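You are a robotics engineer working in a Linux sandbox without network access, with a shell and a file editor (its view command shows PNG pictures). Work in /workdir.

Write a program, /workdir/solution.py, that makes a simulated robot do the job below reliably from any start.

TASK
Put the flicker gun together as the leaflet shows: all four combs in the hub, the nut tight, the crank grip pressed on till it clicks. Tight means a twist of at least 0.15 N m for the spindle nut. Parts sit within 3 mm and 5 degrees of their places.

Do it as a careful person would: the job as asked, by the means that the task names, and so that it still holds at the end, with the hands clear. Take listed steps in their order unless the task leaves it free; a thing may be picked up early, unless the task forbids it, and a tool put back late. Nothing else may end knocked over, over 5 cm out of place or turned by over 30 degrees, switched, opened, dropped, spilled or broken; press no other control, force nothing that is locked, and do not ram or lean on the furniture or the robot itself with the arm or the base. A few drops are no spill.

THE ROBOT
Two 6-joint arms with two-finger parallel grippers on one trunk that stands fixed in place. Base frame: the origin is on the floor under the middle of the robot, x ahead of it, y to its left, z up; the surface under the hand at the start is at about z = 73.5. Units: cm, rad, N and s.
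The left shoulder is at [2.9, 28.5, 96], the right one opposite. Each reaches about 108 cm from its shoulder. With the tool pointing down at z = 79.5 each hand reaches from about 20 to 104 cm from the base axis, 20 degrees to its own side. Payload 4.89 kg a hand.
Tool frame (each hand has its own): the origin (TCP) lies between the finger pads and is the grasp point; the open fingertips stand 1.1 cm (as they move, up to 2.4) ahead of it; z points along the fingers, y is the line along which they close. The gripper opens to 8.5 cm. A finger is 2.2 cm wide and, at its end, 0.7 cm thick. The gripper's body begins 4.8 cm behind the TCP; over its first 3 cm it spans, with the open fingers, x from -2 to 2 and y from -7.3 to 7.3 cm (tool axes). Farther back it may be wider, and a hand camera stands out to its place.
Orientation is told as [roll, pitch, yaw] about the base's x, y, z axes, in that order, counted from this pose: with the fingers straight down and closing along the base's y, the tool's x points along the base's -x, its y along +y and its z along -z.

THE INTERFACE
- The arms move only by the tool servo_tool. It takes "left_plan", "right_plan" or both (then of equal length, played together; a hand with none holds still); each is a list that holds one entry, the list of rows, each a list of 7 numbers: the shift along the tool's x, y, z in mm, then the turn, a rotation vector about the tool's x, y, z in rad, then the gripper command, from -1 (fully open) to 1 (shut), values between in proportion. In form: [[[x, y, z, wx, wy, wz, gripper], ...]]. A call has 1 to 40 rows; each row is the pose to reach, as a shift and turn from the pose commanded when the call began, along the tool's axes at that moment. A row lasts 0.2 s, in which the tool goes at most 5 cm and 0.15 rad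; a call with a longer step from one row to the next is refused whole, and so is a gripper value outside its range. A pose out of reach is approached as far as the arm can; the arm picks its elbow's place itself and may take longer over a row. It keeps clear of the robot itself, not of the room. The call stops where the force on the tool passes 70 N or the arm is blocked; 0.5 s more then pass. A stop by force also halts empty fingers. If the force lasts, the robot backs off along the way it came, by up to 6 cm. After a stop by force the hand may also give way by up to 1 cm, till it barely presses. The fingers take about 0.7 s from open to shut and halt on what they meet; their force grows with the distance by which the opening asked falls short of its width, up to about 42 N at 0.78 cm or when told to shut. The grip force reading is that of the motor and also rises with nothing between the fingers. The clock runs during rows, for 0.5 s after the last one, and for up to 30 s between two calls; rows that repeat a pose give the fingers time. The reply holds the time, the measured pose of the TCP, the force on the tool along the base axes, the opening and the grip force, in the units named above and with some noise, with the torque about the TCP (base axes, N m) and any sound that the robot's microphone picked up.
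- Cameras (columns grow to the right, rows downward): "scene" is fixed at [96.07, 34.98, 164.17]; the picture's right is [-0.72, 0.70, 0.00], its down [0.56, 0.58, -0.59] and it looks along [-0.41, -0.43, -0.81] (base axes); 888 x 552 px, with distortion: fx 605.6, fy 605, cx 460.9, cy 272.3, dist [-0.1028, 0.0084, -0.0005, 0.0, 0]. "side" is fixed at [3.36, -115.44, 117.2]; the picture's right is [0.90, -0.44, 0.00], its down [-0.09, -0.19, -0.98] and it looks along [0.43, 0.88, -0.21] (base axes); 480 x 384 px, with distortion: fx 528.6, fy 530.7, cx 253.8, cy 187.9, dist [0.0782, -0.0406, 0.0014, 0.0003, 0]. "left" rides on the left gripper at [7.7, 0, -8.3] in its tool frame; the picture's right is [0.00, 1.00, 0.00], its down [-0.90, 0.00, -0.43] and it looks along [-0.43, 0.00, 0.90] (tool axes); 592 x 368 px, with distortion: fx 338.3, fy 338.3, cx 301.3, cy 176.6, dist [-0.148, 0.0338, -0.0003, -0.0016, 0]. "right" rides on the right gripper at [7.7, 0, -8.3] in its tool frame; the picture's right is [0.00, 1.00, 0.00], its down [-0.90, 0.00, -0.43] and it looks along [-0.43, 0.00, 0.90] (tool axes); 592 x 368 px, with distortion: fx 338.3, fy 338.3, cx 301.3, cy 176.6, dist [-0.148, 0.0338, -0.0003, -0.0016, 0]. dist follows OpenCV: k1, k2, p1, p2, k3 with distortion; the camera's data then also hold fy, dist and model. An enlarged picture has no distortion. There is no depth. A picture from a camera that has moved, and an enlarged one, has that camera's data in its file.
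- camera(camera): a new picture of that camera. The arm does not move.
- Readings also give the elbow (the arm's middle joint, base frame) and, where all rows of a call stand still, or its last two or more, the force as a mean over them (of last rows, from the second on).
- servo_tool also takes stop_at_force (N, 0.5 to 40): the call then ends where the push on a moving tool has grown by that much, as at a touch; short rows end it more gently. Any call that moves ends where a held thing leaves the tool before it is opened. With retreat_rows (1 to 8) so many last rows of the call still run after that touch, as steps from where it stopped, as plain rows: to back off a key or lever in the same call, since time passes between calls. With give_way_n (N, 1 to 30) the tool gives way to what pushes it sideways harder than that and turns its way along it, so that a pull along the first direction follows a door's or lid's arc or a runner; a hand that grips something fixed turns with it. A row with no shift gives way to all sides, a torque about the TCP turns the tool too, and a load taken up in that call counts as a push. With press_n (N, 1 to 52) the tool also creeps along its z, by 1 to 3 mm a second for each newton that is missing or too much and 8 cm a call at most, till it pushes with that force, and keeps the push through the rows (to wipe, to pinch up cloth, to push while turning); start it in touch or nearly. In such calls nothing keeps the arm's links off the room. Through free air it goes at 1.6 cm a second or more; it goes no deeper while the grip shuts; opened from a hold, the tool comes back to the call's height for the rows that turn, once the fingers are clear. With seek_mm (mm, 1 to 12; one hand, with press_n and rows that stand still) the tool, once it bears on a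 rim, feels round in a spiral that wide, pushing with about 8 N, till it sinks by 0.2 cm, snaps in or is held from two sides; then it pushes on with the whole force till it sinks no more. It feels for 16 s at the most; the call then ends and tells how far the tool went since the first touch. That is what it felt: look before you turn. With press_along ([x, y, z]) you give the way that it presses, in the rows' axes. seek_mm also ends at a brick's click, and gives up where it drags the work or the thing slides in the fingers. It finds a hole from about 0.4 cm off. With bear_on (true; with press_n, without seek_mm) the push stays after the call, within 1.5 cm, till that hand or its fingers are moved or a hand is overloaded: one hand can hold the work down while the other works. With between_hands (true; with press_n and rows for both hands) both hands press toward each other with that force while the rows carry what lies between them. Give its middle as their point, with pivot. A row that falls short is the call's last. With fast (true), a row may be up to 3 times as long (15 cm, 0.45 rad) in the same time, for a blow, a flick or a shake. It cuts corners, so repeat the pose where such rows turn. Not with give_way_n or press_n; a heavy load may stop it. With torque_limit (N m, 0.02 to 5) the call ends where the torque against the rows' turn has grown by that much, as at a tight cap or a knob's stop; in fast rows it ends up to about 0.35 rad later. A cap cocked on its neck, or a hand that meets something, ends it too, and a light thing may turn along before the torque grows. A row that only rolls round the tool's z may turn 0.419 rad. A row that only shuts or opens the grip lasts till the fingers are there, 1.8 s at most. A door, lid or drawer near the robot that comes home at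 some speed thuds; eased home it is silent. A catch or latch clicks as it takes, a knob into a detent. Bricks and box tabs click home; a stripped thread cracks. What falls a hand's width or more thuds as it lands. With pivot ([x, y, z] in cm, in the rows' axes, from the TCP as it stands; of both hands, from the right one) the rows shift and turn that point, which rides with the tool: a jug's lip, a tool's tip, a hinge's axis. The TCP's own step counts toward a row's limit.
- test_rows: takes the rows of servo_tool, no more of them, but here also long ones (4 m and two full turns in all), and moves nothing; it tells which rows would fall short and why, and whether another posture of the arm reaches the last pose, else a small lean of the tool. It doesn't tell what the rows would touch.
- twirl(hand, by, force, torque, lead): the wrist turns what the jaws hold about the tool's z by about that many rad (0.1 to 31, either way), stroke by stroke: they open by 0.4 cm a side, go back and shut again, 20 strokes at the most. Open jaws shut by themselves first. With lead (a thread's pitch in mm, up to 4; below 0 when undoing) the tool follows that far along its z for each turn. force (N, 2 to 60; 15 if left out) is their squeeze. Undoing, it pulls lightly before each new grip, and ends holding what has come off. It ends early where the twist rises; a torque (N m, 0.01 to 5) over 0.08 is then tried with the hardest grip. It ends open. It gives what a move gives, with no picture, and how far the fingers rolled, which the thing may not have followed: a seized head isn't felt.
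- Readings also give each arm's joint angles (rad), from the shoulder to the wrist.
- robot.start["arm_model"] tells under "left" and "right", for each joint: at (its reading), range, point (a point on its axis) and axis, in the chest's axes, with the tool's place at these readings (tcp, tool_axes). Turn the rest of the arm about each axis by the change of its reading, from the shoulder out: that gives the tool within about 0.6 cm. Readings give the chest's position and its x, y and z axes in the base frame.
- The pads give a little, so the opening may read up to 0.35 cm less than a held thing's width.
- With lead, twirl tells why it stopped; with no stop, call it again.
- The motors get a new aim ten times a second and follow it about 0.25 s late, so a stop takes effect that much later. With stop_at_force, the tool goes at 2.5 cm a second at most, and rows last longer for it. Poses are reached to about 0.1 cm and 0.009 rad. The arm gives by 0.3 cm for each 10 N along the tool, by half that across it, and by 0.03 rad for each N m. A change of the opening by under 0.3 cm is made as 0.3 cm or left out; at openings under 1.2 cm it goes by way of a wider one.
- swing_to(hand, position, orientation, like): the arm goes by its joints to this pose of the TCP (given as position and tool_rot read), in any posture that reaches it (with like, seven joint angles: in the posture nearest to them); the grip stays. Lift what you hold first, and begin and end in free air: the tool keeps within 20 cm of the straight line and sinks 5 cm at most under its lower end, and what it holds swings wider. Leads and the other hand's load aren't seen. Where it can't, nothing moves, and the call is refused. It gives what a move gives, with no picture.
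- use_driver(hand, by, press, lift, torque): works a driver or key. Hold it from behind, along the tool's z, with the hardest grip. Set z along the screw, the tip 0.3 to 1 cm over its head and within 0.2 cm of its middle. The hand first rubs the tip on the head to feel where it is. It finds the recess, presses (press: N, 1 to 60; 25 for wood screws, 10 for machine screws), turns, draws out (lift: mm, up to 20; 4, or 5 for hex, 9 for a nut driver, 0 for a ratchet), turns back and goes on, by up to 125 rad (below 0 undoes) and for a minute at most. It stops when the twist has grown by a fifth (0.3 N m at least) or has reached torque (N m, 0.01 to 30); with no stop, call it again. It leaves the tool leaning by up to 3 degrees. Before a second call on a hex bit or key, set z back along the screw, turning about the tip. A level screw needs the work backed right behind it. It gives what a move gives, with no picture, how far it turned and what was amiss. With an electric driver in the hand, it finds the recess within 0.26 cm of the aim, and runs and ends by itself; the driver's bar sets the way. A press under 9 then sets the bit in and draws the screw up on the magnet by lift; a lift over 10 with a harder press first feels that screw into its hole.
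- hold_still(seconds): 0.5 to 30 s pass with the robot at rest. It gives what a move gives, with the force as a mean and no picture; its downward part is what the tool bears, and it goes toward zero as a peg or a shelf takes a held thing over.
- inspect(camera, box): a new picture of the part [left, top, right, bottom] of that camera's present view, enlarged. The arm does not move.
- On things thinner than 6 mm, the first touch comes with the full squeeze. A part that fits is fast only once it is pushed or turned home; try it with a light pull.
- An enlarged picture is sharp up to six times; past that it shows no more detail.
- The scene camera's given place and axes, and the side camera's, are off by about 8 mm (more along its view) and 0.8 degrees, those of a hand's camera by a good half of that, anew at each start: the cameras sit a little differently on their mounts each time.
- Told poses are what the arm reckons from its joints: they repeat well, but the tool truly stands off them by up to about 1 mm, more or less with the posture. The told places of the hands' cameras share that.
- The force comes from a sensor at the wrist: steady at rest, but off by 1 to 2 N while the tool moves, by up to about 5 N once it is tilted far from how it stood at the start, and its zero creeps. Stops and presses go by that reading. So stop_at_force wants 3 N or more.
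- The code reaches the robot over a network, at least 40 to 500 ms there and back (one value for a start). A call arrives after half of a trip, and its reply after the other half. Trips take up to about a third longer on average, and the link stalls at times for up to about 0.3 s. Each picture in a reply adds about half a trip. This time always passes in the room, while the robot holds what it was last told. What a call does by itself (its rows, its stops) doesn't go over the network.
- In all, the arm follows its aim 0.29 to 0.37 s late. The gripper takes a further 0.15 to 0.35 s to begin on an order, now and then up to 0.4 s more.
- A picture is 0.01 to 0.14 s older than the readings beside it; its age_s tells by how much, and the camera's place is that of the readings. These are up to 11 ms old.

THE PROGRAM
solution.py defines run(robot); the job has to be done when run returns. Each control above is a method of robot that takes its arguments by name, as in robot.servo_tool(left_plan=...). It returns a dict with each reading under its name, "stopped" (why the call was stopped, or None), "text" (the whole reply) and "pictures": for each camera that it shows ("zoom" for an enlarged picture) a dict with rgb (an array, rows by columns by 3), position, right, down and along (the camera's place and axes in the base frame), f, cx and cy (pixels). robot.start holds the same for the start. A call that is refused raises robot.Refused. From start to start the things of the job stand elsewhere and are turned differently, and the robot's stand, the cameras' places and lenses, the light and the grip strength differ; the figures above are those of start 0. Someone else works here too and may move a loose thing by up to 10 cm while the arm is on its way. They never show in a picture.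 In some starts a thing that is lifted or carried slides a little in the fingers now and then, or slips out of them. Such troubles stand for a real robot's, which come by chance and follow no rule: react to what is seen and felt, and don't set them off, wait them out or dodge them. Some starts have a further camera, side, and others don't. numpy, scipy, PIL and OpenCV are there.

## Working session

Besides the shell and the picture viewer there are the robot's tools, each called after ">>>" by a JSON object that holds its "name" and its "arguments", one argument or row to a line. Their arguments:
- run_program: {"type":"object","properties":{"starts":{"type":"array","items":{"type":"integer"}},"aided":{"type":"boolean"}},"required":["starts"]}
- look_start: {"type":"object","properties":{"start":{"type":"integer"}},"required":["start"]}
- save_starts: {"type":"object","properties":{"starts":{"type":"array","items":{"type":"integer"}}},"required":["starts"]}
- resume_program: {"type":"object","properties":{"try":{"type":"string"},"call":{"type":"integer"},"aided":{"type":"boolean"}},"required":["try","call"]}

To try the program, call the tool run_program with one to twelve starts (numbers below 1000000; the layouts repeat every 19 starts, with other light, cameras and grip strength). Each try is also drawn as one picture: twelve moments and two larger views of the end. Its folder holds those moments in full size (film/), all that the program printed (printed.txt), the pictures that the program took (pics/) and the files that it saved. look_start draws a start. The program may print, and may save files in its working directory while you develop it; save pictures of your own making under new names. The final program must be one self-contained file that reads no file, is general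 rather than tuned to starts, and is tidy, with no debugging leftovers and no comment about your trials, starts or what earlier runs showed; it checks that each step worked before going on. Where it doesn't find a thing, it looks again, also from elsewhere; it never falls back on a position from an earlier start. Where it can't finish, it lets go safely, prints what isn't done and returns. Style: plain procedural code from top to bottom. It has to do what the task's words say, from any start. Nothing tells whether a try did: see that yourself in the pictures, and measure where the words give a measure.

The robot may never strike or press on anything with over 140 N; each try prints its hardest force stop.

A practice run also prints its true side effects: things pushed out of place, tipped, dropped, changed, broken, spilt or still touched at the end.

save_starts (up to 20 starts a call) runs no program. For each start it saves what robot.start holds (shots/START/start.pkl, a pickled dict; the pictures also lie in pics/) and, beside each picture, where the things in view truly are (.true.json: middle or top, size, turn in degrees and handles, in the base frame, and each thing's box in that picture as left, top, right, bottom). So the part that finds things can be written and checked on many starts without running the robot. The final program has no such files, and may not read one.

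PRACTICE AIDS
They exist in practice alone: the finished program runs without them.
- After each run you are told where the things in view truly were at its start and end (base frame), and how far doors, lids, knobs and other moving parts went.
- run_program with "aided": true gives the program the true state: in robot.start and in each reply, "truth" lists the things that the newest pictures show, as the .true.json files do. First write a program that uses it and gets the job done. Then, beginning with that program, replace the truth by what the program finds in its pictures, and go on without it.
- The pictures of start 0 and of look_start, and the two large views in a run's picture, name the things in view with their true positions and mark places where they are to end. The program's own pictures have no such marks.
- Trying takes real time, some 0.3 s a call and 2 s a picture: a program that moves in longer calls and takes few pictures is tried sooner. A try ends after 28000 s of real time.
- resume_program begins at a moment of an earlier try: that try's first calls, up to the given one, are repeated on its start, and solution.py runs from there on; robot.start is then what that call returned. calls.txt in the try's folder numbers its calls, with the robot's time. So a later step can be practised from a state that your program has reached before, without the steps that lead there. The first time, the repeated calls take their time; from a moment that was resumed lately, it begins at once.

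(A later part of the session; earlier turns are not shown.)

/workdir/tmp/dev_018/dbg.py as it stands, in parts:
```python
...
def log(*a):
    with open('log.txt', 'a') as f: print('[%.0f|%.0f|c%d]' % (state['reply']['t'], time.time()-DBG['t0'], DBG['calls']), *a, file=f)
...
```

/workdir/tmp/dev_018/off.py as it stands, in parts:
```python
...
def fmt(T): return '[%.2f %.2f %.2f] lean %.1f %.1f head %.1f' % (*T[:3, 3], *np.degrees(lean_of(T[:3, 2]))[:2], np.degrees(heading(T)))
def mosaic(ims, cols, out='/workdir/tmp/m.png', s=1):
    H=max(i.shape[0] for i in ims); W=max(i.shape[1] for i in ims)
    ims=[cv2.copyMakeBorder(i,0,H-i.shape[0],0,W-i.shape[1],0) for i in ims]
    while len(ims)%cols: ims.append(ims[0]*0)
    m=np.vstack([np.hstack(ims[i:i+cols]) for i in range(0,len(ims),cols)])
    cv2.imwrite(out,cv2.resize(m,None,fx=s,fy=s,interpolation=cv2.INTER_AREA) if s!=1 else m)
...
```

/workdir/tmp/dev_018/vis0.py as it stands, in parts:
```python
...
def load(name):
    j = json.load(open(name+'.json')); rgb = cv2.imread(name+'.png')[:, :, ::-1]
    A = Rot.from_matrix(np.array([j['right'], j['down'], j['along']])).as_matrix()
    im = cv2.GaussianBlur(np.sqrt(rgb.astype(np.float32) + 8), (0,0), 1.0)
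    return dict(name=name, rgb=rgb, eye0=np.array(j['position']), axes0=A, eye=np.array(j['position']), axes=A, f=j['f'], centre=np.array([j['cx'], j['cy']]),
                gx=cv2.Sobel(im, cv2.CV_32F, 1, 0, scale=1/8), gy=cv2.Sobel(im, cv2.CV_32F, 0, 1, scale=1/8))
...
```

>>> {"name": "run_program", "arguments": {
  "starts": [62,63,64,65,66,67,68,69,70,71,72,73],
  "aided": true
}}

```text
start 62: the program ran to its end; ended at 1234 s after 466 calls; force stops 0; side effects: none; picture: runs/019_start62/film.png
truly, at the start (base frame, cm): slotted hub middle [63.5, -25.7, 78.6], turned 149.0 degrees; spring comb middle [77.0, -26.8, 78.5], turned -90.0 degrees; spring comb middle [77.0, -38.8, 78.5], turned -90.0 degrees; spring comb middle [84.5, -26.8, 78.5], turned -90.0 degrees; spring comb middle [84.5, -38.8, 78.5], turned -90.0 degrees; flick roller middle [66.0, -36.0, 78.6], turned -90.0 degrees; side cover middle [82.2, 32.3, 75.9], turned 151.0 degrees; crank middle [65.7, 16.6, 75.5], turned 72.0 degrees; spindle nut middle [41.8, 5.9, 74.3], turned -129.0 degrees; crank grip middle [57.2, -42.6, 75.7], turned 124.0 degrees; gun drum middle [73.9, -6.6, 81.1], turned -90.0 degrees; flicker gun work board middle [75.0, -4.0, 74.9], turned -90.0 degrees
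truly, at the end (base frame, cm): slotted hub middle [75.5, -4.0, 78.9], turned 179.0 degrees; spring comb middle [71.8, -3.9, 78.9], turned 179.0 degrees; spring comb middle [75.5, -7.7, 78.9], turned -91.0 degrees; spring comb middle [79.3, -4.1, 78.9], turned -1.0 degrees; spring comb middle [75.7, -0.2, 78.9], turned 89.0 degrees; flick roller middle [69.4, -0.6, 78.9], turned 15.0 degrees; side cover middle [73.8, -4.1, 84.1], turned -90.0 degrees; crank middle [78.4, -4.1, 86.1], turned -1.0 degrees; spindle nut middle [75.5, -4.0, 87.6], turned 105.0 degrees; crank grip middle [81.7, -4.1, 88.5], turned 105.0 degrees
The flicker gun is put together.

start 63: the program ran to its end; ended at 1195 s after 449 calls; force stops 0; side effects: none; picture: runs/019_start63/film.png
truly, at the start (base frame, cm): slotted hub middle [68.1, -23.6, 78.6], turned 150.0 degrees; spring comb middle [77.0, -21.8, 78.5], turned -90.0 degrees; spring comb middle [77.0, -33.8, 78.5], turned -90.0 degrees; spring comb middle [84.5, -21.9, 78.5], turned -90.0 degrees; spring comb middle [84.5, -33.9, 78.5], turned -90.0 degrees; flick roller middle [66.0, -31.0, 78.6], turned -90.0 degrees; side cover middle [82.0, 33.1, 76.0], turned -118.0 degrees; crank middle [56.9, 35.7, 75.5], turned -168.0 degrees; spindle nut middle [66.9, 28.6, 75.2], turned -59.0 degrees; crank grip middle [65.4, -42.1, 75.8], turned 66.0 degrees; gun drum middle [73.9, -1.6, 81.1], turned -90.0 degrees; flicker gun work board middle [75.0, 1.0, 74.9], turned -90.0 degrees
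truly, at the end (base frame, cm): slotted hub middle [75.5, 1.2, 78.9], turned 180.0 degrees; spring comb middle [71.7, 1.1, 78.9], turned 180.0 degrees; spring comb middle [75.4, -2.6, 78.9], turned -90.0 degrees; spring comb middle [75.5, 4.9, 78.9], turned 90.0 degrees; spring comb middle [79.3, 1.1, 78.9], turned 0.0 degrees; flick roller middle [69.5, 4.5, 78.9], turned -2.0 degrees; side cover middle [74.0, 1.2, 84.1], turned -90.0 degrees; crank middle [78.5, 1.2, 86.1], turned 0.0 degrees; spindle nut middle [75.6, 1.1, 87.6], turned 126.0 degrees; crank grip middle [81.7, 1.1, 88.5], turned 84.0 degrees
The flicker gun is put together.

start 64: the program ran to its end; ended at 1178 s after 460 calls; force stops 0; side effects: none; picture: runs/019_start64/film.png
truly, at the start (base frame, cm): slotted hub middle [54.0, -33.3, 78.6], turned -62.0 degrees; spring comb middle [72.0, -16.8, 78.5], turned -90.0 degrees; spring comb middle [72.0, -28.8, 78.5], turned -90.0 degrees; spring comb middle [79.5, -16.8, 78.5], turned -90.0 degrees; spring comb middle [79.5, -28.8, 78.5], turned -90.0 degrees; flick roller middle [61.0, -26.0, 78.6], turned -90.0 degrees; side cover middle [75.9, 37.9, 76.0], turned 63.0 degrees; crank middle [56.4, 32.3, 76.3], turned -105.0 degrees; spindle nut middle [38.9, 26.3, 74.3], turned 16.0 degrees; crank grip middle [54.7, -5.7, 75.8], turned -7.0 degrees; gun drum middle [68.9, 3.4, 81.1], turned -90.0 degrees; flicker gun work board middle [70.0, 6.0, 74.9], turned -90.0 degrees
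truly, at the end (base frame, cm): slotted hub middle [70.7, 6.0, 78.9], turned -1.0 degrees; spring comb middle [66.9, 6.1, 78.9], turned 179.0 degrees; spring comb middle [70.6, 2.3, 78.9], turned -91.0 degrees; spring comb middle [74.4, 6.1, 78.9], turned -1.0 degrees; spring comb middle [70.7, 9.8, 78.9], turned 89.0 degrees; flick roller middle [64.5, 9.5, 78.9], turned -1.0 degrees; side cover middle [69.0, 6.1, 84.1], turned -90.0 degrees; crank middle [73.5, 6.1, 86.1], turned 0.0 degrees; spindle nut middle [70.6, 6.1, 87.6], turned -139.0 degrees; crank grip middle [76.8, 6.1, 88.5], turned -152.0 degrees
The flicker gun is put together.

start 65: the program ran to its end; ended at 1542 s after 554 calls; force stops 0; side effects: none; picture: runs/019_start65/film.png
truly, at the start (base frame, cm): slotted hub middle [60.3, -47.9, 78.6], turned -85.0 degrees; spring comb middle [77.0, -26.8, 78.5], turned -90.0 degrees; spring comb middle [77.0, -38.8, 78.5], turned -90.0 degrees; spring comb middle [84.5, -26.9, 78.5], turned -90.0 degrees; spring comb middle [84.5, -38.9, 78.5], turned -90.0 degrees; flick roller middle [66.0, -36.0, 78.6], turned -90.0 degrees; side cover middle [84.5, 26.3, 76.0], turned -171.0 degrees; crank middle [54.6, 22.8, 74.6], turned 85.0 degrees; spindle nut middle [65.7, 11.1, 75.2], turned 71.0 degrees; crank grip middle [59.7, -14.8, 75.8], turned -95.0 degrees; gun drum middle [73.9, -6.6, 81.1], turned -90.0 degrees; flicker gun work board middle [75.0, -4.0, 74.9], turned -90.0 degrees
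truly, at the end (base frame, cm): slotted hub middle [75.4, -3.9, 78.9], turned -90.0 degrees; spring comb middle [75.3, -7.7, 78.9], turned -90.0 degrees; spring comb middle [71.6, -3.9, 78.9], turned 180.0 degrees; spring comb middle [75.4, -0.2, 78.9], turned 90.0 degrees; spring comb middle [79.1, -4.0, 78.9], turned 0.0 degrees; flick roller middle [69.3, -0.6, 78.9], turned 16.0 degrees; side cover middle [73.8, -3.9, 84.1], turned -90.0 degrees; crank middle [78.3, -3.9, 86.1], turned 0.0 degrees; spindle nut middle [75.4, -3.9, 87.6], turned -63.0 degrees; crank grip middle [81.6, -3.9, 88.5], turned -166.0 degrees
While fitting the crank: the crank is no longer where it was seen.
While fitting the crank: the held part slipped from the fingers.
The flicker gun is put together.

start 66: the program ran to its end; ended at 1174 s after 430 calls; force stops 0; side effects: none; picture: runs/019_start66/film.png
truly, at the start (base frame, cm): slotted hub middle [45.6, -30.7, 76.0], turned 92.0 degrees; spring comb middle [72.0, -11.8, 78.5], turned -90.0 degrees; spring comb middle [72.0, -23.8, 78.5], turned -90.0 degrees; spring comb middle [79.5, -11.8, 78.5], turned -90.0 degrees; spring comb middle [79.5, -23.8, 78.5], turned -90.0 degrees; flick roller middle [61.0, -21.0, 78.6], turned -90.0 degrees; side cover middle [78.9, 46.8, 75.9], turned -55.0 degrees; crank middle [51.9, 39.3, 75.5], turned -11.0 degrees; spindle nut middle [61.2, 27.0, 75.2], turned 103.0 degrees; crank grip middle [59.1, -6.9, 75.8], turned 34.0 degrees; gun drum middle [68.9, 8.4, 81.1], turned -90.0 degrees; flicker gun work board middle [70.0, 11.0, 74.9], turned -90.0 degrees; leaflet middle [100.6, 11.8, 86.8], turned -90.0 degrees
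truly, at the end (base frame, cm): slotted hub middle [70.6, 11.2, 78.9], turned -179.0 degrees; spring comb middle [66.8, 11.2, 78.9], turned -179.0 degrees; spring comb middle [70.5, 15.0, 78.9], turned 91.0 degrees; spring comb middle [74.3, 11.3, 78.9], turned 1.0 degrees; spring comb middle [70.6, 7.4, 78.9], turned -89.0 degrees; flick roller middle [64.3, 14.6, 78.9], turned 0.0 degrees; side cover middle [68.9, 11.3, 84.1], turned -90.0 degrees; crank middle [73.4, 11.3, 86.1], turned 0.0 degrees; spindle nut middle [70.5, 11.2, 87.6], turned -49.0 degrees; crank grip middle [76.7, 11.3, 88.5], turned 121.0 degrees
The flicker gun is put together.

start 67: the program ran to its end; ended at 1613 s after 613 calls; force stops 0; side effects: none; picture: runs/019_start67/film.png
truly, at the start (base frame, cm): slotted hub middle [46.6, -6.8, 77.7], turned -68.0 degrees; spring comb middle [72.0, -21.8, 78.5], turned -90.0 degrees; spring comb middle [72.0, -33.8, 78.5], turned -90.0 degrees; spring comb middle [79.5, -21.8, 78.5], turned -90.0 degrees; spring comb middle [79.5, -33.8, 78.5], turned -90.0 degrees; flick roller middle [61.0, -31.0, 78.6], turned -90.0 degrees; side cover middle [76.5, 29.2, 76.0], turned -1.0 degrees; crank middle [57.5, 24.7, 75.9], turned -3.0 degrees; spindle nut middle [47.6, 19.2, 74.3], turned 32.0 degrees; crank grip middle [59.1, -24.7, 75.8], turned 18.0 degrees; gun drum middle [68.9, -1.6, 81.1], turned -90.0 degrees; flicker gun work board middle [70.0, 1.0, 74.9], turned -90.0 degrees
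truly, at the end (base frame, cm): slotted hub middle [70.6, 1.0, 78.9], turned 177.0 degrees; spring comb middle [66.8, 1.1, 78.9], turned 177.0 degrees; spring comb middle [70.4, -2.8, 78.9], turned -93.0 degrees; spring comb middle [70.8, 4.8, 78.9], turned 87.0 degrees; spring comb middle [74.3, 0.9, 78.9], turned -3.0 degrees; flick roller middle [64.7, 4.7, 78.9], turned -3.0 degrees; side cover middle [69.0, 1.0, 84.1], turned -93.0 degrees; crank middle [73.5, 0.9, 86.1], turned -3.0 degrees; spindle nut middle [70.6, 1.0, 87.6], turned -136.0 degrees; crank grip middle [76.7, 0.7, 88.5], turned 137.0 degrees
While fitting the hub: the held part slipped from the fingers.
The flicker gun is put together.

start 68: the program ran to its end; ended at 1233 s after 441 calls; force stops 0; side effects: none; picture: runs/019_start68/film.png
truly, at the start (base frame, cm): slotted hub middle [40.0, -10.2, 77.7], turned -24.0 degrees; spring comb middle [67.0, -21.8, 78.5], turned -90.0 degrees; spring comb middle [67.0, -33.8, 78.5], turned -90.0 degrees; spring comb middle [74.5, -21.8, 78.5], turned -90.0 degrees; spring comb middle [74.5, -33.8, 78.5], turned -90.0 degrees; flick roller middle [56.0, -31.0, 78.6], turned -90.0 degrees; side cover middle [69.1, 30.3, 76.0], turned 135.0 degrees; crank middle [50.3, 36.5, 75.5], turned 6.0 degrees; spindle nut middle [50.7, 6.5, 75.2], turned -165.0 degrees; crank grip middle [62.1, -56.1, 75.0], turned -112.0 degrees; gun drum middle [63.9, -1.6, 81.1], turned -90.0 degrees; flicker gun work board middle [65.0, 1.0, 74.9], turned -90.0 degrees
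truly, at the end (base frame, cm): slotted hub middle [65.5, 1.0, 78.9], turned 0.0 degrees; spring comb middle [65.4, -2.7, 78.9], turned -90.0 degrees; spring comb middle [61.7, 1.0, 78.9], turned 180.0 degrees; spring comb middle [69.3, 1.0, 78.9], turned 0.0 degrees; spring comb middle [65.5, 4.8, 78.9], turned 90.0 degrees; flick roller middle [59.4, 4.5, 78.9], turned 0.0 degrees; side cover middle [63.9, 1.0, 84.1], turned -90.0 degrees; crank middle [68.4, 1.0, 86.1], turned -1.0 degrees; spindle nut middle [65.5, 1.1, 87.6], turned 41.0 degrees; crank grip middle [71.7, 1.0, 88.5], turned -69.0 degrees
The flicker gun is put together.

start 69: the program ran to its end; ended at 1714 s after 701 calls; force stops 0; side effects: none; picture: runs/019_start69/film.png
truly, at the start (base frame, cm): slotted hub middle [51.6, -26.2, 78.6], turned -103.0 degrees; spring comb middle [67.0, -26.8, 78.5], turned -90.0 degrees; spring comb middle [67.0, -38.8, 78.5], turned -90.0 degrees; spring comb middle [74.5, -26.8, 78.5], turned -90.0 degrees; spring comb middle [74.5, -38.8, 78.5], turned -90.0 degrees; flick roller middle [56.0, -36.0, 78.6], turned -90.0 degrees; side cover middle [65.6, 24.3, 76.0], turned 118.0 degrees; crank middle [43.3, 12.5, 74.6], turned -112.0 degrees; spindle nut middle [49.4, 23.2, 75.2], turned -60.0 degrees; crank grip middle [55.8, -55.9, 74.9], turned 94.0 degrees; gun drum middle [63.9, -6.6, 81.1], turned -90.0 degrees; flicker gun work board middle [65.0, -4.0, 74.9], turned -90.0 degrees; leaflet middle [95.9, -6.1, 86.8], turned -88.0 degrees
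truly, at the end (base frame, cm): slotted hub middle [65.6, -3.8, 78.9], turned -91.0 degrees; spring comb middle [65.6, -7.6, 78.9], turned -91.0 degrees; spring comb middle [61.9, -3.7, 78.9], turned 179.0 degrees; spring comb middle [69.4, -3.9, 78.9], turned -1.0 degrees; spring comb middle [65.7, 0.0, 78.9], turned 89.0 degrees; flick roller middle [59.5, -0.4, 78.9], turned 16.0 degrees; side cover middle [64.1, -3.7, 84.1], turned -90.0 degrees; crank middle [68.5, -3.8, 86.1], turned 0.0 degrees; spindle nut middle [65.6, -3.8, 87.6], turned -167.0 degrees; crank grip middle [71.8, -3.8, 88.5], turned 51.0 degrees
While fitting the hub: the fingers read 0.0 cm, so they don't hold the hub properly.
While fitting the comb: the held part slipped from the fingers.
The flicker gun is put together.

start 70: the program ran to its end; ended at 1427 s after 498 calls; force stops 0; side effects: none; picture: runs/019_start70/film.png
truly, at the start (base frame, cm): slotted hub middle [66.2, -46.1, 76.0], turned 167.0 degrees; spring comb middle [77.0, -16.8, 78.5], turned -90.0 degrees; spring comb middle [77.0, -28.8, 78.5], turned -90.0 degrees; spring comb middle [84.5, -16.9, 78.5], turned -90.0 degrees; spring comb middle [84.5, -28.9, 78.5], turned -90.0 degrees; flick roller middle [66.0, -26.0, 78.6], turned -90.0 degrees; side cover middle [77.8, 32.9, 76.0], turned 20.0 degrees; crank middle [55.6, 31.7, 75.3], turned -18.0 degrees; spindle nut middle [63.4, 29.7, 75.2], turned -168.0 degrees; crank grip middle [62.9, -33.2, 75.8], turned -105.0 degrees; gun drum middle [73.9, 3.4, 81.1], turned -90.0 degrees; flicker gun work board middle [75.0, 6.0, 74.9], turned -90.0 degrees
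truly, at the end (base frame, cm): slotted hub middle [75.7, 6.0, 78.9], turned 90.0 degrees; spring comb middle [71.9, 6.1, 78.9], turned -180.0 degrees; spring comb middle [79.4, 6.1, 78.9], turned 0.0 degrees; spring comb middle [75.6, 9.8, 78.9], turned 90.0 degrees; spring comb middle [75.7, 2.3, 78.9], turned -90.0 degrees; flick roller middle [69.6, 9.5, 78.9], turned -1.0 degrees; side cover middle [74.0, 6.2, 84.1], turned -90.0 degrees; crank middle [78.6, 6.1, 86.1], turned 0.0 degrees; spindle nut middle [75.7, 6.1, 87.6], turned 115.0 degrees; crank grip middle [81.9, 6.1, 88.5], turned -157.0 degrees
While fitting the nut: the held part slipped from the fingers.
The flicker gun is put together.

start 71: the program ran to its end; ended at 1810 s after 683 calls; force stops 0; side effects: none; picture: runs/019_start71/film.png
truly, at the start (base frame, cm): slotted hub middle [50.1, -19.0, 76.0], turned -118.0 degrees; spring comb middle [77.0, -31.8, 78.5], turned -90.0 degrees; spring comb middle [77.0, -43.8, 78.5], turned -90.0 degrees; spring comb middle [84.5, -31.9, 78.5], turned -90.0 degrees; spring comb middle [84.5, -43.9, 78.5], turned -90.0 degrees; flick roller middle [66.0, -41.0, 78.6], turned -90.0 degrees; side cover middle [70.5, 24.6, 76.0], turned 91.0 degrees; crank middle [54.9, 22.5, 75.2], turned 26.0 degrees; spindle nut middle [62.4, 12.7, 75.2], turned -80.0 degrees; crank grip middle [57.9, -50.5, 75.8], turned -118.0 degrees; gun drum middle [73.9, -11.6, 81.1], turned -90.0 degrees; flicker gun work board middle [75.0, -9.0, 74.9], turned -90.0 degrees
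truly, at the end (base frame, cm): slotted hub middle [75.5, -9.1, 78.9], turned -180.0 degrees; spring comb middle [75.5, -12.8, 78.9], turned -90.0 degrees; spring comb middle [71.7, -9.0, 78.9], turned -180.0 degrees; spring comb middle [79.2, -9.1, 78.9], turned 0.0 degrees; spring comb middle [75.4, -5.3, 78.9], turned 90.0 degrees; flick roller middle [69.3, -5.6, 78.9], turned -130.0 degrees; side cover middle [73.7, -9.1, 84.1], turned -90.0 degrees; crank middle [78.3, -9.0, 86.1], turned 0.0 degrees; spindle nut middle [75.4, -9.0, 87.6], turned 40.0 degrees; crank grip middle [81.6, -9.0, 88.5], turned -165.0 degrees
While fitting the nut: the held part slipped from the fingers.
While fitting the nut: the held part slipped from the fingers.
While fitting the nut: the held part slipped from the fingers.
While fitting the nut: the nut is no longer where it was seen.
The flicker gun is put together.

start 72: the program ran to its end; ended at 1235 s after 483 calls; force stops 0; side effects: none; picture: runs/019_start72/film.png
truly, at the start (base frame, cm): slotted hub middle [71.1, -29.1, 78.6], turned 99.0 degrees; spring comb middle [82.0, -31.9, 78.5], turned -90.0 degrees; spring comb middle [82.0, -43.9, 78.5], turned -90.0 degrees; spring comb middle [89.5, -31.9, 78.5], turned -90.0 degrees; spring comb middle [89.5, -43.9, 78.5], turned -90.0 degrees; flick roller middle [71.0, -41.0, 78.6], turned -90.0 degrees; side cover middle [86.9, 17.9, 76.0], turned 24.0 degrees; crank middle [66.8, 20.2, 75.5], turned -179.0 degrees; spindle nut middle [66.5, 28.7, 75.2], turned 164.0 degrees; crank grip middle [63.2, -50.1, 75.8], turned 167.0 degrees; gun drum middle [78.9, -11.6, 81.1], turned -90.0 degrees; flicker gun work board middle [80.0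, -9.0, 74.9], turned -90.0 degrees
truly, at the end (base frame, cm): slotted hub middle [80.4, -8.9, 78.9], turned 89.0 degrees; spring comb middle [80.4, -12.7, 78.9], turned -91.0 degrees; spring comb middle [76.7, -8.9, 78.9], turned 179.0 degrees; spring comb middle [84.2, -8.9, 78.9], turned -1.0 degrees; spring comb middle [80.5, -5.2, 78.9], turned 89.0 degrees; flick roller middle [74.3, -5.6, 78.9], turned 16.0 degrees; side cover middle [78.9, -9.0, 84.1], turned -90.0 degrees; crank middle [83.4, -9.0, 86.1], turned 0.0 degrees; spindle nut middle [80.5, -8.9, 87.6], turned -23.0 degrees; crank grip middle [86.6, -9.0, 88.5], turned 104.0 degrees
The flicker gun is put together.

start 73: the program ran to its end; ended at 2228 s after 1063 calls; force stops 0; side effects: none; picture: runs/019_start73/film.png
truly, at the start (base frame, cm): slotted hub middle [50.1, -3.3, 78.6], turned 81.0 degrees; spring comb middle [67.0, -26.8, 78.5], turned -90.0 degrees; spring comb middle [67.0, -38.8, 78.5], turned -90.0 degrees; spring comb middle [74.5, -26.8, 78.5], turned -90.0 degrees; spring comb middle [74.5, -38.8, 78.5], turned -90.0 degrees; flick roller middle [56.0, -36.0, 78.6], turned -90.0 degrees; side cover middle [71.9, 29.7, 76.0], turned -51.0 degrees; crank middle [53.4, 34.3, 75.5], turned 171.0 degrees; spindle nut middle [32.6, 21.0, 74.3], turned -38.0 degrees; crank grip middle [50.5, -41.1, 75.8], turned -47.0 degrees; gun drum middle [63.9, -6.6, 81.1], turned -90.0 degrees; flicker gun work board middle [65.0, -4.0, 74.9], turned -90.0 degrees
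truly, at the end (base frame, cm): slotted hub middle [65.4, -4.0, 78.9], turned 90.0 degrees; spring comb middle [61.6, -4.1, 78.9], turned 180.0 degrees; spring comb middle [65.4, -0.3, 78.9], turned 90.0 degrees; spring comb middle [65.4, -7.8, 78.9], turned -90.0 degrees; spring comb middle [69.1, -4.0, 78.9], turned 0.0 degrees; flick roller middle [59.2, -0.7, 78.9], turned 19.0 degrees; side cover middle [63.8, -4.2, 84.1], turned -90.0 degrees; crank middle [68.3, -4.1, 86.0], turned 0.0 degrees; spindle nut middle [24.3, 25.1, 74.3], turned -54.0 degrees; crank grip middle [50.5, -41.1, 75.8], turned -47.0 degrees
While fitting the nut: the nut catches on its way to its seat.
While fitting the nut: the nut is no longer where it was seen.
While fitting the nut: the right arm stopped 3.4 cm short of its goal: None.
While fitting the nut: the right arm stopped 5.2 cm short of its goal: None.
While fitting the nut: the right arm stopped 5.1 cm short of its goal: None.
While fitting the nut: the right arm stopped 4.8 cm short of its goal: None.
While fitting the nut: the right arm stopped 16.1 cm short of its goal: None.
While fitting the nut: the right arm stopped 3.4 cm short of its goal: None.
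While fitting the nut: the right arm stopped 75.2 cm short of its goal: None.
While fitting the nut: the right arm stopped 80.0 cm short of its goal: None.
While fitting the nut: the right arm stopped 77.9 cm short of its goal: None.
While fitting the nut: the right arm stopped 72.5 cm short of its goal: None.
Not fitted: nut, grip.
```

```bash
cd /workdir; python3 - <<'E'
L=open('runs/019_start73/log.txt').read().split('== nut')[1].splitlines()
n=0
for l in L:
    if 'again' in l or 'find_gun' in l or 'inspect_gun' in l or 'survey board' in l: continue
    if 'lower' in l:
        n+=1
        if n>6 and n%6: continue
    print(l[:215])
E
```

```text
[1028|1104|c482]    plan direct left nut cost 0.2 grasp [-0.00 0.00 2.87] lean -0.0 -0.0 head -20.1 | pick tilt 1 str 21.4 roll 0.08 | put tilt 0 str 66.5 roll 0.13 cpu 0.6
[1043|1115|c488]    take nut q 0.87 change [0.00 -0.00 0.02] lean -0.4 0.7 head -0.0 v121
[1053|1121|c492]    take nut q 0.77 change [-0.02 -0.02 0.01] lean 0.0 -0.2 head 0.0 v122
[1059|1124|c494]    lower False [32.67 20.84 76.38] F [-0.5  0.3  0.4] w 4.21
[1070|1140|c500]    hold q 0.60 [-0.15 0.06 0.42] lean -0.1 -0.3 head -0.0 w 2.47 believed [65.42 -4.31 90.29] [([65.4, -4.3, 90.3], -57.0, 0)] v124 cpu 1
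[1070|1142|c501]    check_seat gun q 0.67 change [-0.02 0.04 -0.00] lean -0.0 0.0 head 0.0 v125
[1081|1155|c508]    lower True [0.05 0.02 1.45] lean 0.1 0.2 head -0.2 F [-0.1  0.2  0.4] w 2.47
[1083|1160|c509]    lower True [0.05 0.01 1.45] lean 0.1 0.2 head -0.2 F [-0.2  0.4  1. ] w 2.47
[1088|1168|c512]    lower True [0.03 0.01 1.46] lean 0.1 0.1 head 1.8 F [-0.5  0.5  0.7] w 2.47
[1090|1172|c513]    lower True [0.03 0.00 1.46] lean 0.1 0.1 head 1.8 F [-0.3  0.6  0.7] w 2.47
[1101|1188|c520]    lower True [-0.00 0.12 1.46] lean 0.1 0.1 head -1.7 F [-0.3  0.2  0.8] w 2.47
[1130|1236|c540]    lower True [-0.04 -0.10 1.46] lean -0.1 -0.2 head -1.7 F [0.4 0.3 0.9] w 2.47
[1149|1268|c555]    hold q 0.64 [-0.06 0.02 0.06] lean 0.2 0.5 head -0.0 w 2.47 believed [65.49 -4.32 89.91] [([65.5, -4.3, 89.9], -57.0, 1)] v127 cpu 1
[1149|1270|c556]    check_seat gun q 0.66 change [0.00 -0.02 -0.00] lean 0.0 0.0 head -0.0 v128
[1170|1298|c570]    lower True [0.05 -0.05 1.53] lean -0.2 -0.4 head 1.9 F [ 0.2 -0.3  0.7] w 2.47
[1201|1347|c592]    lower True [-0.09 -0.01 1.52] lean -0.1 0.2 head 1.9 F [0.1 0.3 0.5] w 2.47
[1227|1386|c611]    hold q 0.67 [-0.00 0.00 -0.00] lean 0.0 0.2 head 0.0 w 2.47 believed [65.57 -4.36 89.98] [([65.5, -4.3, 89.9], -57.0, 1)] v130 cpu 1
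[1227|1388|c612]    check_seat gun q 0.67 change [0.03 -0.01 -0.00] lean -0.0 0.0 head -0.0 v131
[1238|1398|c619]    lower True [-0.03 -0.01 1.53] lean 0.3 -0.3 head 0.0 F [ 0.6 -0.4  0.8] w 2.47
[1262|1437|c635]    lower True [-0.06 0.09 1.52] lean 0.3 -0.2 head -0.1 F [0.1 0.7 0.8] w 2.47
[1291|1478|c655]    lower True [0.07 -0.14 1.53] lean 0.0 0.1 head 0.0 F [-0.3  0.1  0.5] w 2.47
[1324|1520|c679]    lower True [0.06 0.18 1.52] lean -0.1 0.0 head 0.0 F [-0.4 -0.2  0.8] w 2.47
[1353|1562|c699]    lower True [-0.20 0.08 1.52] lean 0.0 0.1 head 0.1 F [-0.6  0.1  0.4] w 2.47
[1378|1601|c715]    lower True [-0.08 -0.14 1.50] lean -0.1 0.0 head 0.0 F [-0.4 -0.1  1.2] w 2.47
[1403|1638|c731]    lower True [0.18 -0.09 1.51] lean -0.1 0.2 head 0.1 F [-0.2 -0.1  1.1] w 2.47
[1405|1641|c733] TROUBLE the nut catches on its way to its seat < put_on<place_part<install<assemble<run
[1412|1650|c738]    hold q 0.69 [-0.00 -0.00 0.00] lean -0.0 0.0 head -0.0 w 2.47 believed [32.82 20.76 89.98] [([32.8, 20.8, 89.9], -42.0, 0)] v133 cpu 1
[1484|1703|c772]    measured nut q 0.10 [0.00 0.00 -0.00] lean -0.0 0.0 head 0.0 [([32.8, 20.7, 74.3], -42.0, 0)]
[1500|1713|c777]    search grip q 0.85 at [ 50.5 -41.1  77. ] centre [ 50.48 -41.07  75.74] tilt 82 true [([50.5, -41.1, 75.8], -47.0, 82)] v146
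[1518|1722|c784]    search nut q 0.90 at [32.9 20.7 74.4] centre [32.85 20.67 74.36] tilt 0 true [([32.8, 20.7, 74.3], -42.0, 0)] v148
[1518|1722|c784] surveyed board [64.99 -4.03 74.51] lean 0.0 0.0 head -0.0 missing []
[1518|1723|c784]    plan direct left nut cost 0.2 grasp [-0.00 0.00 2.87] lean -0.0 -0.0 head -22.6 | pick tilt 0 str 21.9 roll 0.13 | put tilt 0 str 66.5 roll -0.09 cpu 0.6
[1531|1729|c790]    take nut q 0.63 change [0.04 -0.00 -0.01] lean 0.9 -2.4 head -0.0 v150
[1544|1736|c794]    take nut q 0.13 change [-0.00 -0.03 0.00] lean 0.0 -0.0 head -0.0 v151
[1544|1736|c794] TROUBLE the nut is no longer where it was seen < take<place_part<install<assemble<run
[1600|1776|c820]    measured nut q 0.17 [-0.00 0.00 0.00] lean 0.0 0.0 head -0.0 [([24.3, 25.1, 74.3], -54.0, 0)]
[1624|1788|c826]    search grip q 0.87 at [ 50.5 -41.1  76.9] centre [ 50.44 -41.09  75.8 ] tilt 82 true [([50.5, -41.1, 75.8], -47.0, 82)] v164
[1645|1799|c834]    search nut q 0.85 at [24.3 25.1 74.4] centre [24.27 25.05 74.37] tilt 1 true [([24.3, 25.1, 74.3], -54.0, 0)] v166
[1645|1799|c834] surveyed board [64.91 -4.12 74.49] lean -0.0 0.0 head -0.1 missing []
[1645|1800|c834]    plan direct right nut cost 0.8 grasp [-0.00 -0.00 2.87] lean 0.0 -0.0 head 57.2 | pick tilt 1 str 58.3 roll 0.11 | put tilt 0 str 61.7 roll -0.10 cpu 0.6
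[1679|1819|c845] TROUBLE the right arm stopped 3.4 cm short of its goal: None < travel<views_of<close_views<take<place_part<install<assemble<run
[1728|1855|c869]    measured nut q 0.12 [-0.00 -0.00 -0.00] lean 0.0 0.0 head -0.0 [([24.3, 25.1, 74.3], -54.0, 0)]
[1741|1862|c873]    search grip q 0.86 at [ 50.5 -41.   76.7] centre [ 50.5  -41.1   75.72] tilt 82 true [([50.5, -41.1, 75.8], -47.0, 82)] v182
[1764|1874|c881]    search nut q 0.83 at [24.4 25.1 74.2] centre [24.29 25.07 74.34] tilt 2 true [([24.3, 25.1, 74.3], -54.0, 0)] v184
[1764|1874|c881] surveyed board [65.06 -4.10 74.29] lean 0.0 0.0 head 0.0 missing []
[1764|1875|c881]    plan direct right nut cost 0.8 grasp [-0.00 -0.00 2.87] lean 0.0 -0.0 head 66.4 | pick tilt 2 str 58.7 roll -0.06 | put tilt 0 str 61.7 roll 0.01 cpu 0.6
[1776|1880|c884] TROUBLE the right arm stopped 5.2 cm short of its goal: None < travel<views_of<close_views<take<place_part<install<assemble<run
[1832|1917|c909]    measured nut q 0.09 [0.00 -0.00 -0.00] lean 0.0 0.0 head -0.0 [([24.3, 25.1, 74.3], -54.0, 0)]
[1850|1927|c914]    search grip q 0.87 at [ 50.5 -41.1  76.8] centre [ 50.49 -41.1   75.77] tilt 82 true [([50.5, -41.1, 75.8], -47.0, 82)] v197
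[1875|1941|c923]    search nut q 0.79 at [24.3 25.  74.2] centre [24.27 25.09 74.36] tilt 4 true [([24.3, 25.1, 74.3], -54.0, 0)] v199
[1875|1941|c923] surveyed board [64.95 -4.11 74.31] lean 0.0 0.0 head -0.1 missing []
[1875|1941|c923]    plan direct right nut cost 0.8 grasp [-0.00 -0.00 2.87] lean 0.0 -0.0 head 66.5 | pick tilt 4 str 58.2 roll -0.08 | put tilt 0 str 61.7 roll 0.01 cpu 0.6
[1899|1953|c932] TROUBLE the right arm stopped 5.1 cm short of its goal: None < travel<views_of<close_views<take<place_part<install<assemble<run
[1950|1988|c956]    measured nut q 0.17 [0.01 0.00 0.00] lean -0.0 0.1 head -0.0 [([24.3, 25.1, 74.3], -54.0, 0)]
[1964|1996|c960]    search grip q 0.88 at [ 50.5 -41.1  76.7] centre [ 50.46 -41.05  75.75] tilt 83 true [([50.5, -41.1, 75.8], -47.0, 82)] v213
[1984|2007|c968]    search nut q 0.85 at [24.4 25.  74.2] centre [24.29 25.06 74.4 ] tilt 1 true [([24.3, 25.1, 74.3], -54.0, 0)] v215
[1984|2007|c968] surveyed board [65.03 -4.15 74.29] lean 0.0 0.0 head 0.0 missing []
[1984|2007|c968]    plan direct right nut cost 0.8 grasp [-0.00 -0.00 2.87] lean 0.0 -0.0 head 61.3 | pick tilt 1 str 58.4 roll 0.03 | put tilt 0 str 61.7 roll 0.10 cpu 0.6
[2005|2017|c975] TROUBLE the right arm stopped 4.8 cm short of its goal: None < travel<views_of<close_views<take<place_part<install<assemble<run
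[2057|2054|c999]    measured nut q 0.11 [-0.00 0.00 -0.00] lean -0.0 -0.0 head -0.0 [([24.3, 25.1, 74.3], -54.0, 0)]
[2071|2062|c1003]    search grip q 0.88 at [ 50.5 -41.1  76.8] centre [ 50.47 -41.05  75.76] tilt 83 true [([50.5, -41.1, 75.8], -47.0, 82)] v229
[2094|2074|c1011]    search nut q 0.79 at [24.4 25.1 74.2] centre [24.28 25.08 74.38] tilt 3 true [([24.3, 25.1, 74.3], -54.0, 0)] v231
[2094|2074|c1011] surveyed board [65.05 -4.09 74.31] lean 0.0 0.0 head -0.0 missing []
[2094|2075|c1011]    plan direct right nut cost 0.8 grasp [-0.00 -0.00 2.87] lean 0.0 -0.0 head 69.6 | pick tilt 3 str 58.7 roll -0.12 | put tilt 0 str 61.7 roll -0.04 cpu 0.5
[2107|2080|c1014] TROUBLE the right arm stopped 16.1 cm short of its goal: None < travel<views_of<close_views<take<place_part<install<assemble<run
[2159|2118|c1038]    measured nut q 0.17 [0.00 -0.00 -0.00] lean 0.0 0.1 head -0.0 [([24.3, 25.1, 74.3], -54.0, 0)]
[2172|2126|c1042]    search grip q 0.86 at [ 50.6 -41.   76.7] centre [ 50.47 -41.06  75.73] tilt 82 true [([50.5, -41.1, 75.8], -47.0, 82)] v244
[2195|2137|c1050]    search nut q 0.86 at [24.3 25.1 74.2] centre [24.28 25.05 74.38] tilt 1 true [([24.3, 25.1, 74.3], -54.0, 0)] v246
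[2195|2137|c1050] surveyed board [64.95 -4.15 74.29] lean 0.0 0.0 head -0.2 missing []
[2195|2138|c1050]    plan direct right nut cost 0.8 grasp [-0.00 -0.00 2.87] lean 0.0 -0.0 head 64.6 | pick tilt 1 str 58.8 roll -0.02 | put tilt 0 str 61.7 roll 0.04 cpu 0.6
[2218|2148|c1058] TROUBLE the right arm stopped 3.4 cm short of its goal: None < travel<views_of<close_views<take<place_part<install<assemble<run
[2219|2149|c1059] TROUBLE the right arm stopped 75.2 cm short of its goal: None < travel<scan<survey<assemble<run
[2220|2149|c1060] TROUBLE the right arm stopped 80.0 cm short of its goal: None < travel<scan<survey<assemble<run
[2221|2150|c1061] TROUBLE the right arm stopped 77.9 cm short of its goal: None < travel<scan<survey<assemble<run
[2222|2150|c1062] TROUBLE the right arm stopped 72.5 cm short of its goal: None < travel<scan<survey<assemble<run
[2228|2153|c1063] end 8
```

```bash
cd /workdir; python3 - <<'E'
exec(open('dev/off.py').read())
d='runs/019_start73/'
ims=[cv2.imread(glob.glob(d+f'v{n:03d}*.jpg')[0]) for n in (119,124,125,131)]
ims+=[cv2.resize(cv2.imread(f),(592,370)) for f in sorted(glob.glob(d+'film/*.png'))[-2:]]
mosaic(ims,2); print(sorted(glob.glob(d+'film/*.png')))
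for n in (125,131):
    v=pickle.load(open(glob.glob(d+f'v{n:03d}*.pkl')[0],'rb')); print(fmt(v['drum']), [(t['name'],t['centre'],t['tilt']) for t in v['truth'] if 'comb' not in t['name']])
E
grep "calibrated" runs/019_start73/log.txt | cut -c1-250; awk '/== crank/,/== nut/' runs/019_start73/log.txt | cut -c1-200 | grep -v again | tail -8; tail -12 runs/019_start73/calls.txt
```

```text
['runs/019_start73/film/00_0s.png', 'runs/019_start73/film/01_54s.png', 'runs/019_start73/film/02_116s.png', 'runs/019_start73/film/03_192s.png', 'runs/019_start73/film/04_307s.png', 'runs/019_start73/film/05_488s.png', 'runs/019_start73/film/06_790s.png', 'runs/019_start73/film/07_977s.png', 'runs/019_start73/film/08_1209s.png', 'runs/019_start73/film/09_1493s.png', 'runs/019_start73/film/10_1840s.png', 'runs/019_start73/film/11_2228s.png']
[65.39 -4.22 74.49] lean 0.0 0.0 head -0.0 [('slotted hub', [65.4, -4.0, 78.9], 0), ('flick roller', [59.1, -0.7, 78.9], 0), ('side cover', [63.8, -4.2, 84.1], 0), ('crank', [68.3, -4.0, 86.0], 3), ('spindle nut', [65.4, -4.3, 90.3], 0), ('crank grip', [50.5, -41.1, 75.8], 82), ('gun drum', [63.7, -6.7, 81.1], 0), ('flicker gun work board', [65.0, -4.0, 74.9], 0), ('leaflet', [95.6, -0.6, 86.8], 0)]
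[65.37 -4.20 74.49] lean 0.0 0.0 head -0.0 [('slotted hub', [65.4, -4.0, 78.9], 0), ('flick roller', [59.2, -0.7, 78.9], 0), ('side cover', [63.8, -4.2, 84.1], 0), ('crank', [68.3, -4.0, 86.0], 4), ('spindle nut', [65.5, -4.3, 89.9], 1), ('crank grip', [50.5, -41.1, 75.8], 82), ('gun drum', [63.7, -6.7, 81.1], 0), ('flicker gun work board', [65.0, -4.0, 74.9], 0), ('leaflet', [95.6, -0.6, 86.8], 0)]
[58|53|c31] calibrated left [ 0.18 -0.16 -1.63] [-0.05  0.21  0.43] drum [65.50 -4.06 74.50] lean 0.0 0.0 head 0.1 [([63.9, -6.6, 81.1], -90.0, 0)]
[89|73|c42] calibrated right [-0.1  -0.31 -0.13] [ 0.09 -0.02  0.05] drum [65.44 -3.93 74.27] lean 0.0 0.0 head -0.3 [([63.9, -6.6, 81.1], -90.0, 0)]
[1005|1061|c470]    lower True [0.01 0.06 2.00] lean -0.1 0.1 head -0.0 F [0.  0.6 1.5] w 2.6
[1007|1067|c471]    lower True [0.01 0.06 2.00] lean -0.1 0.1 head -0.0 F [0.2 1.  1.3] w 2.6
[1012|1077|c474]    lower True [0.12 0.15 1.84] lean 0.4 -0.0 head 1.6 F [ 0.   2.3 -0.9] w 2.6
[1016|1089|c475]    lower True [0.17 0.16 0.43] lean 0.4 -0.1 head 1.6 F [0.2 4.7 0.3] w 2.6
[1028|1101|c482]    inspect_gun gun q 0.74 change [-0.01 -0.01 0.03] lean 0.0 0.0 head -0.0 v119
[1028|1102|c482]    inspect_gun gun q 0.69 change [-0.01 0.00 0.03] lean -0.0 0.0 head 0.0 v119
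[1028|1103|c482]    measured crank q 0.75 [-0.09 0.07 -0.00] lean -0.7 1.8 head 1.5 [([68.3, -4.0, 86.0], 1.0, 3)]
[1028|1103|c482] == nut
1052 2204.1 s servo_tool
1053 2210.4 s servo_tool
1054 2212.1 s servo_tool
1055 2213.9 s servo_tool
1056 2214.1 s inspect
1057 2216.8 s servo_tool
1058 2217.9 s servo_tool
1059 2218.9 s servo_tool
1060 2220.0 s servo_tool
1061 2221.0 s servo_tool
1062 2222.1 s servo_tool
1063 2227.9 s servo_tool
```

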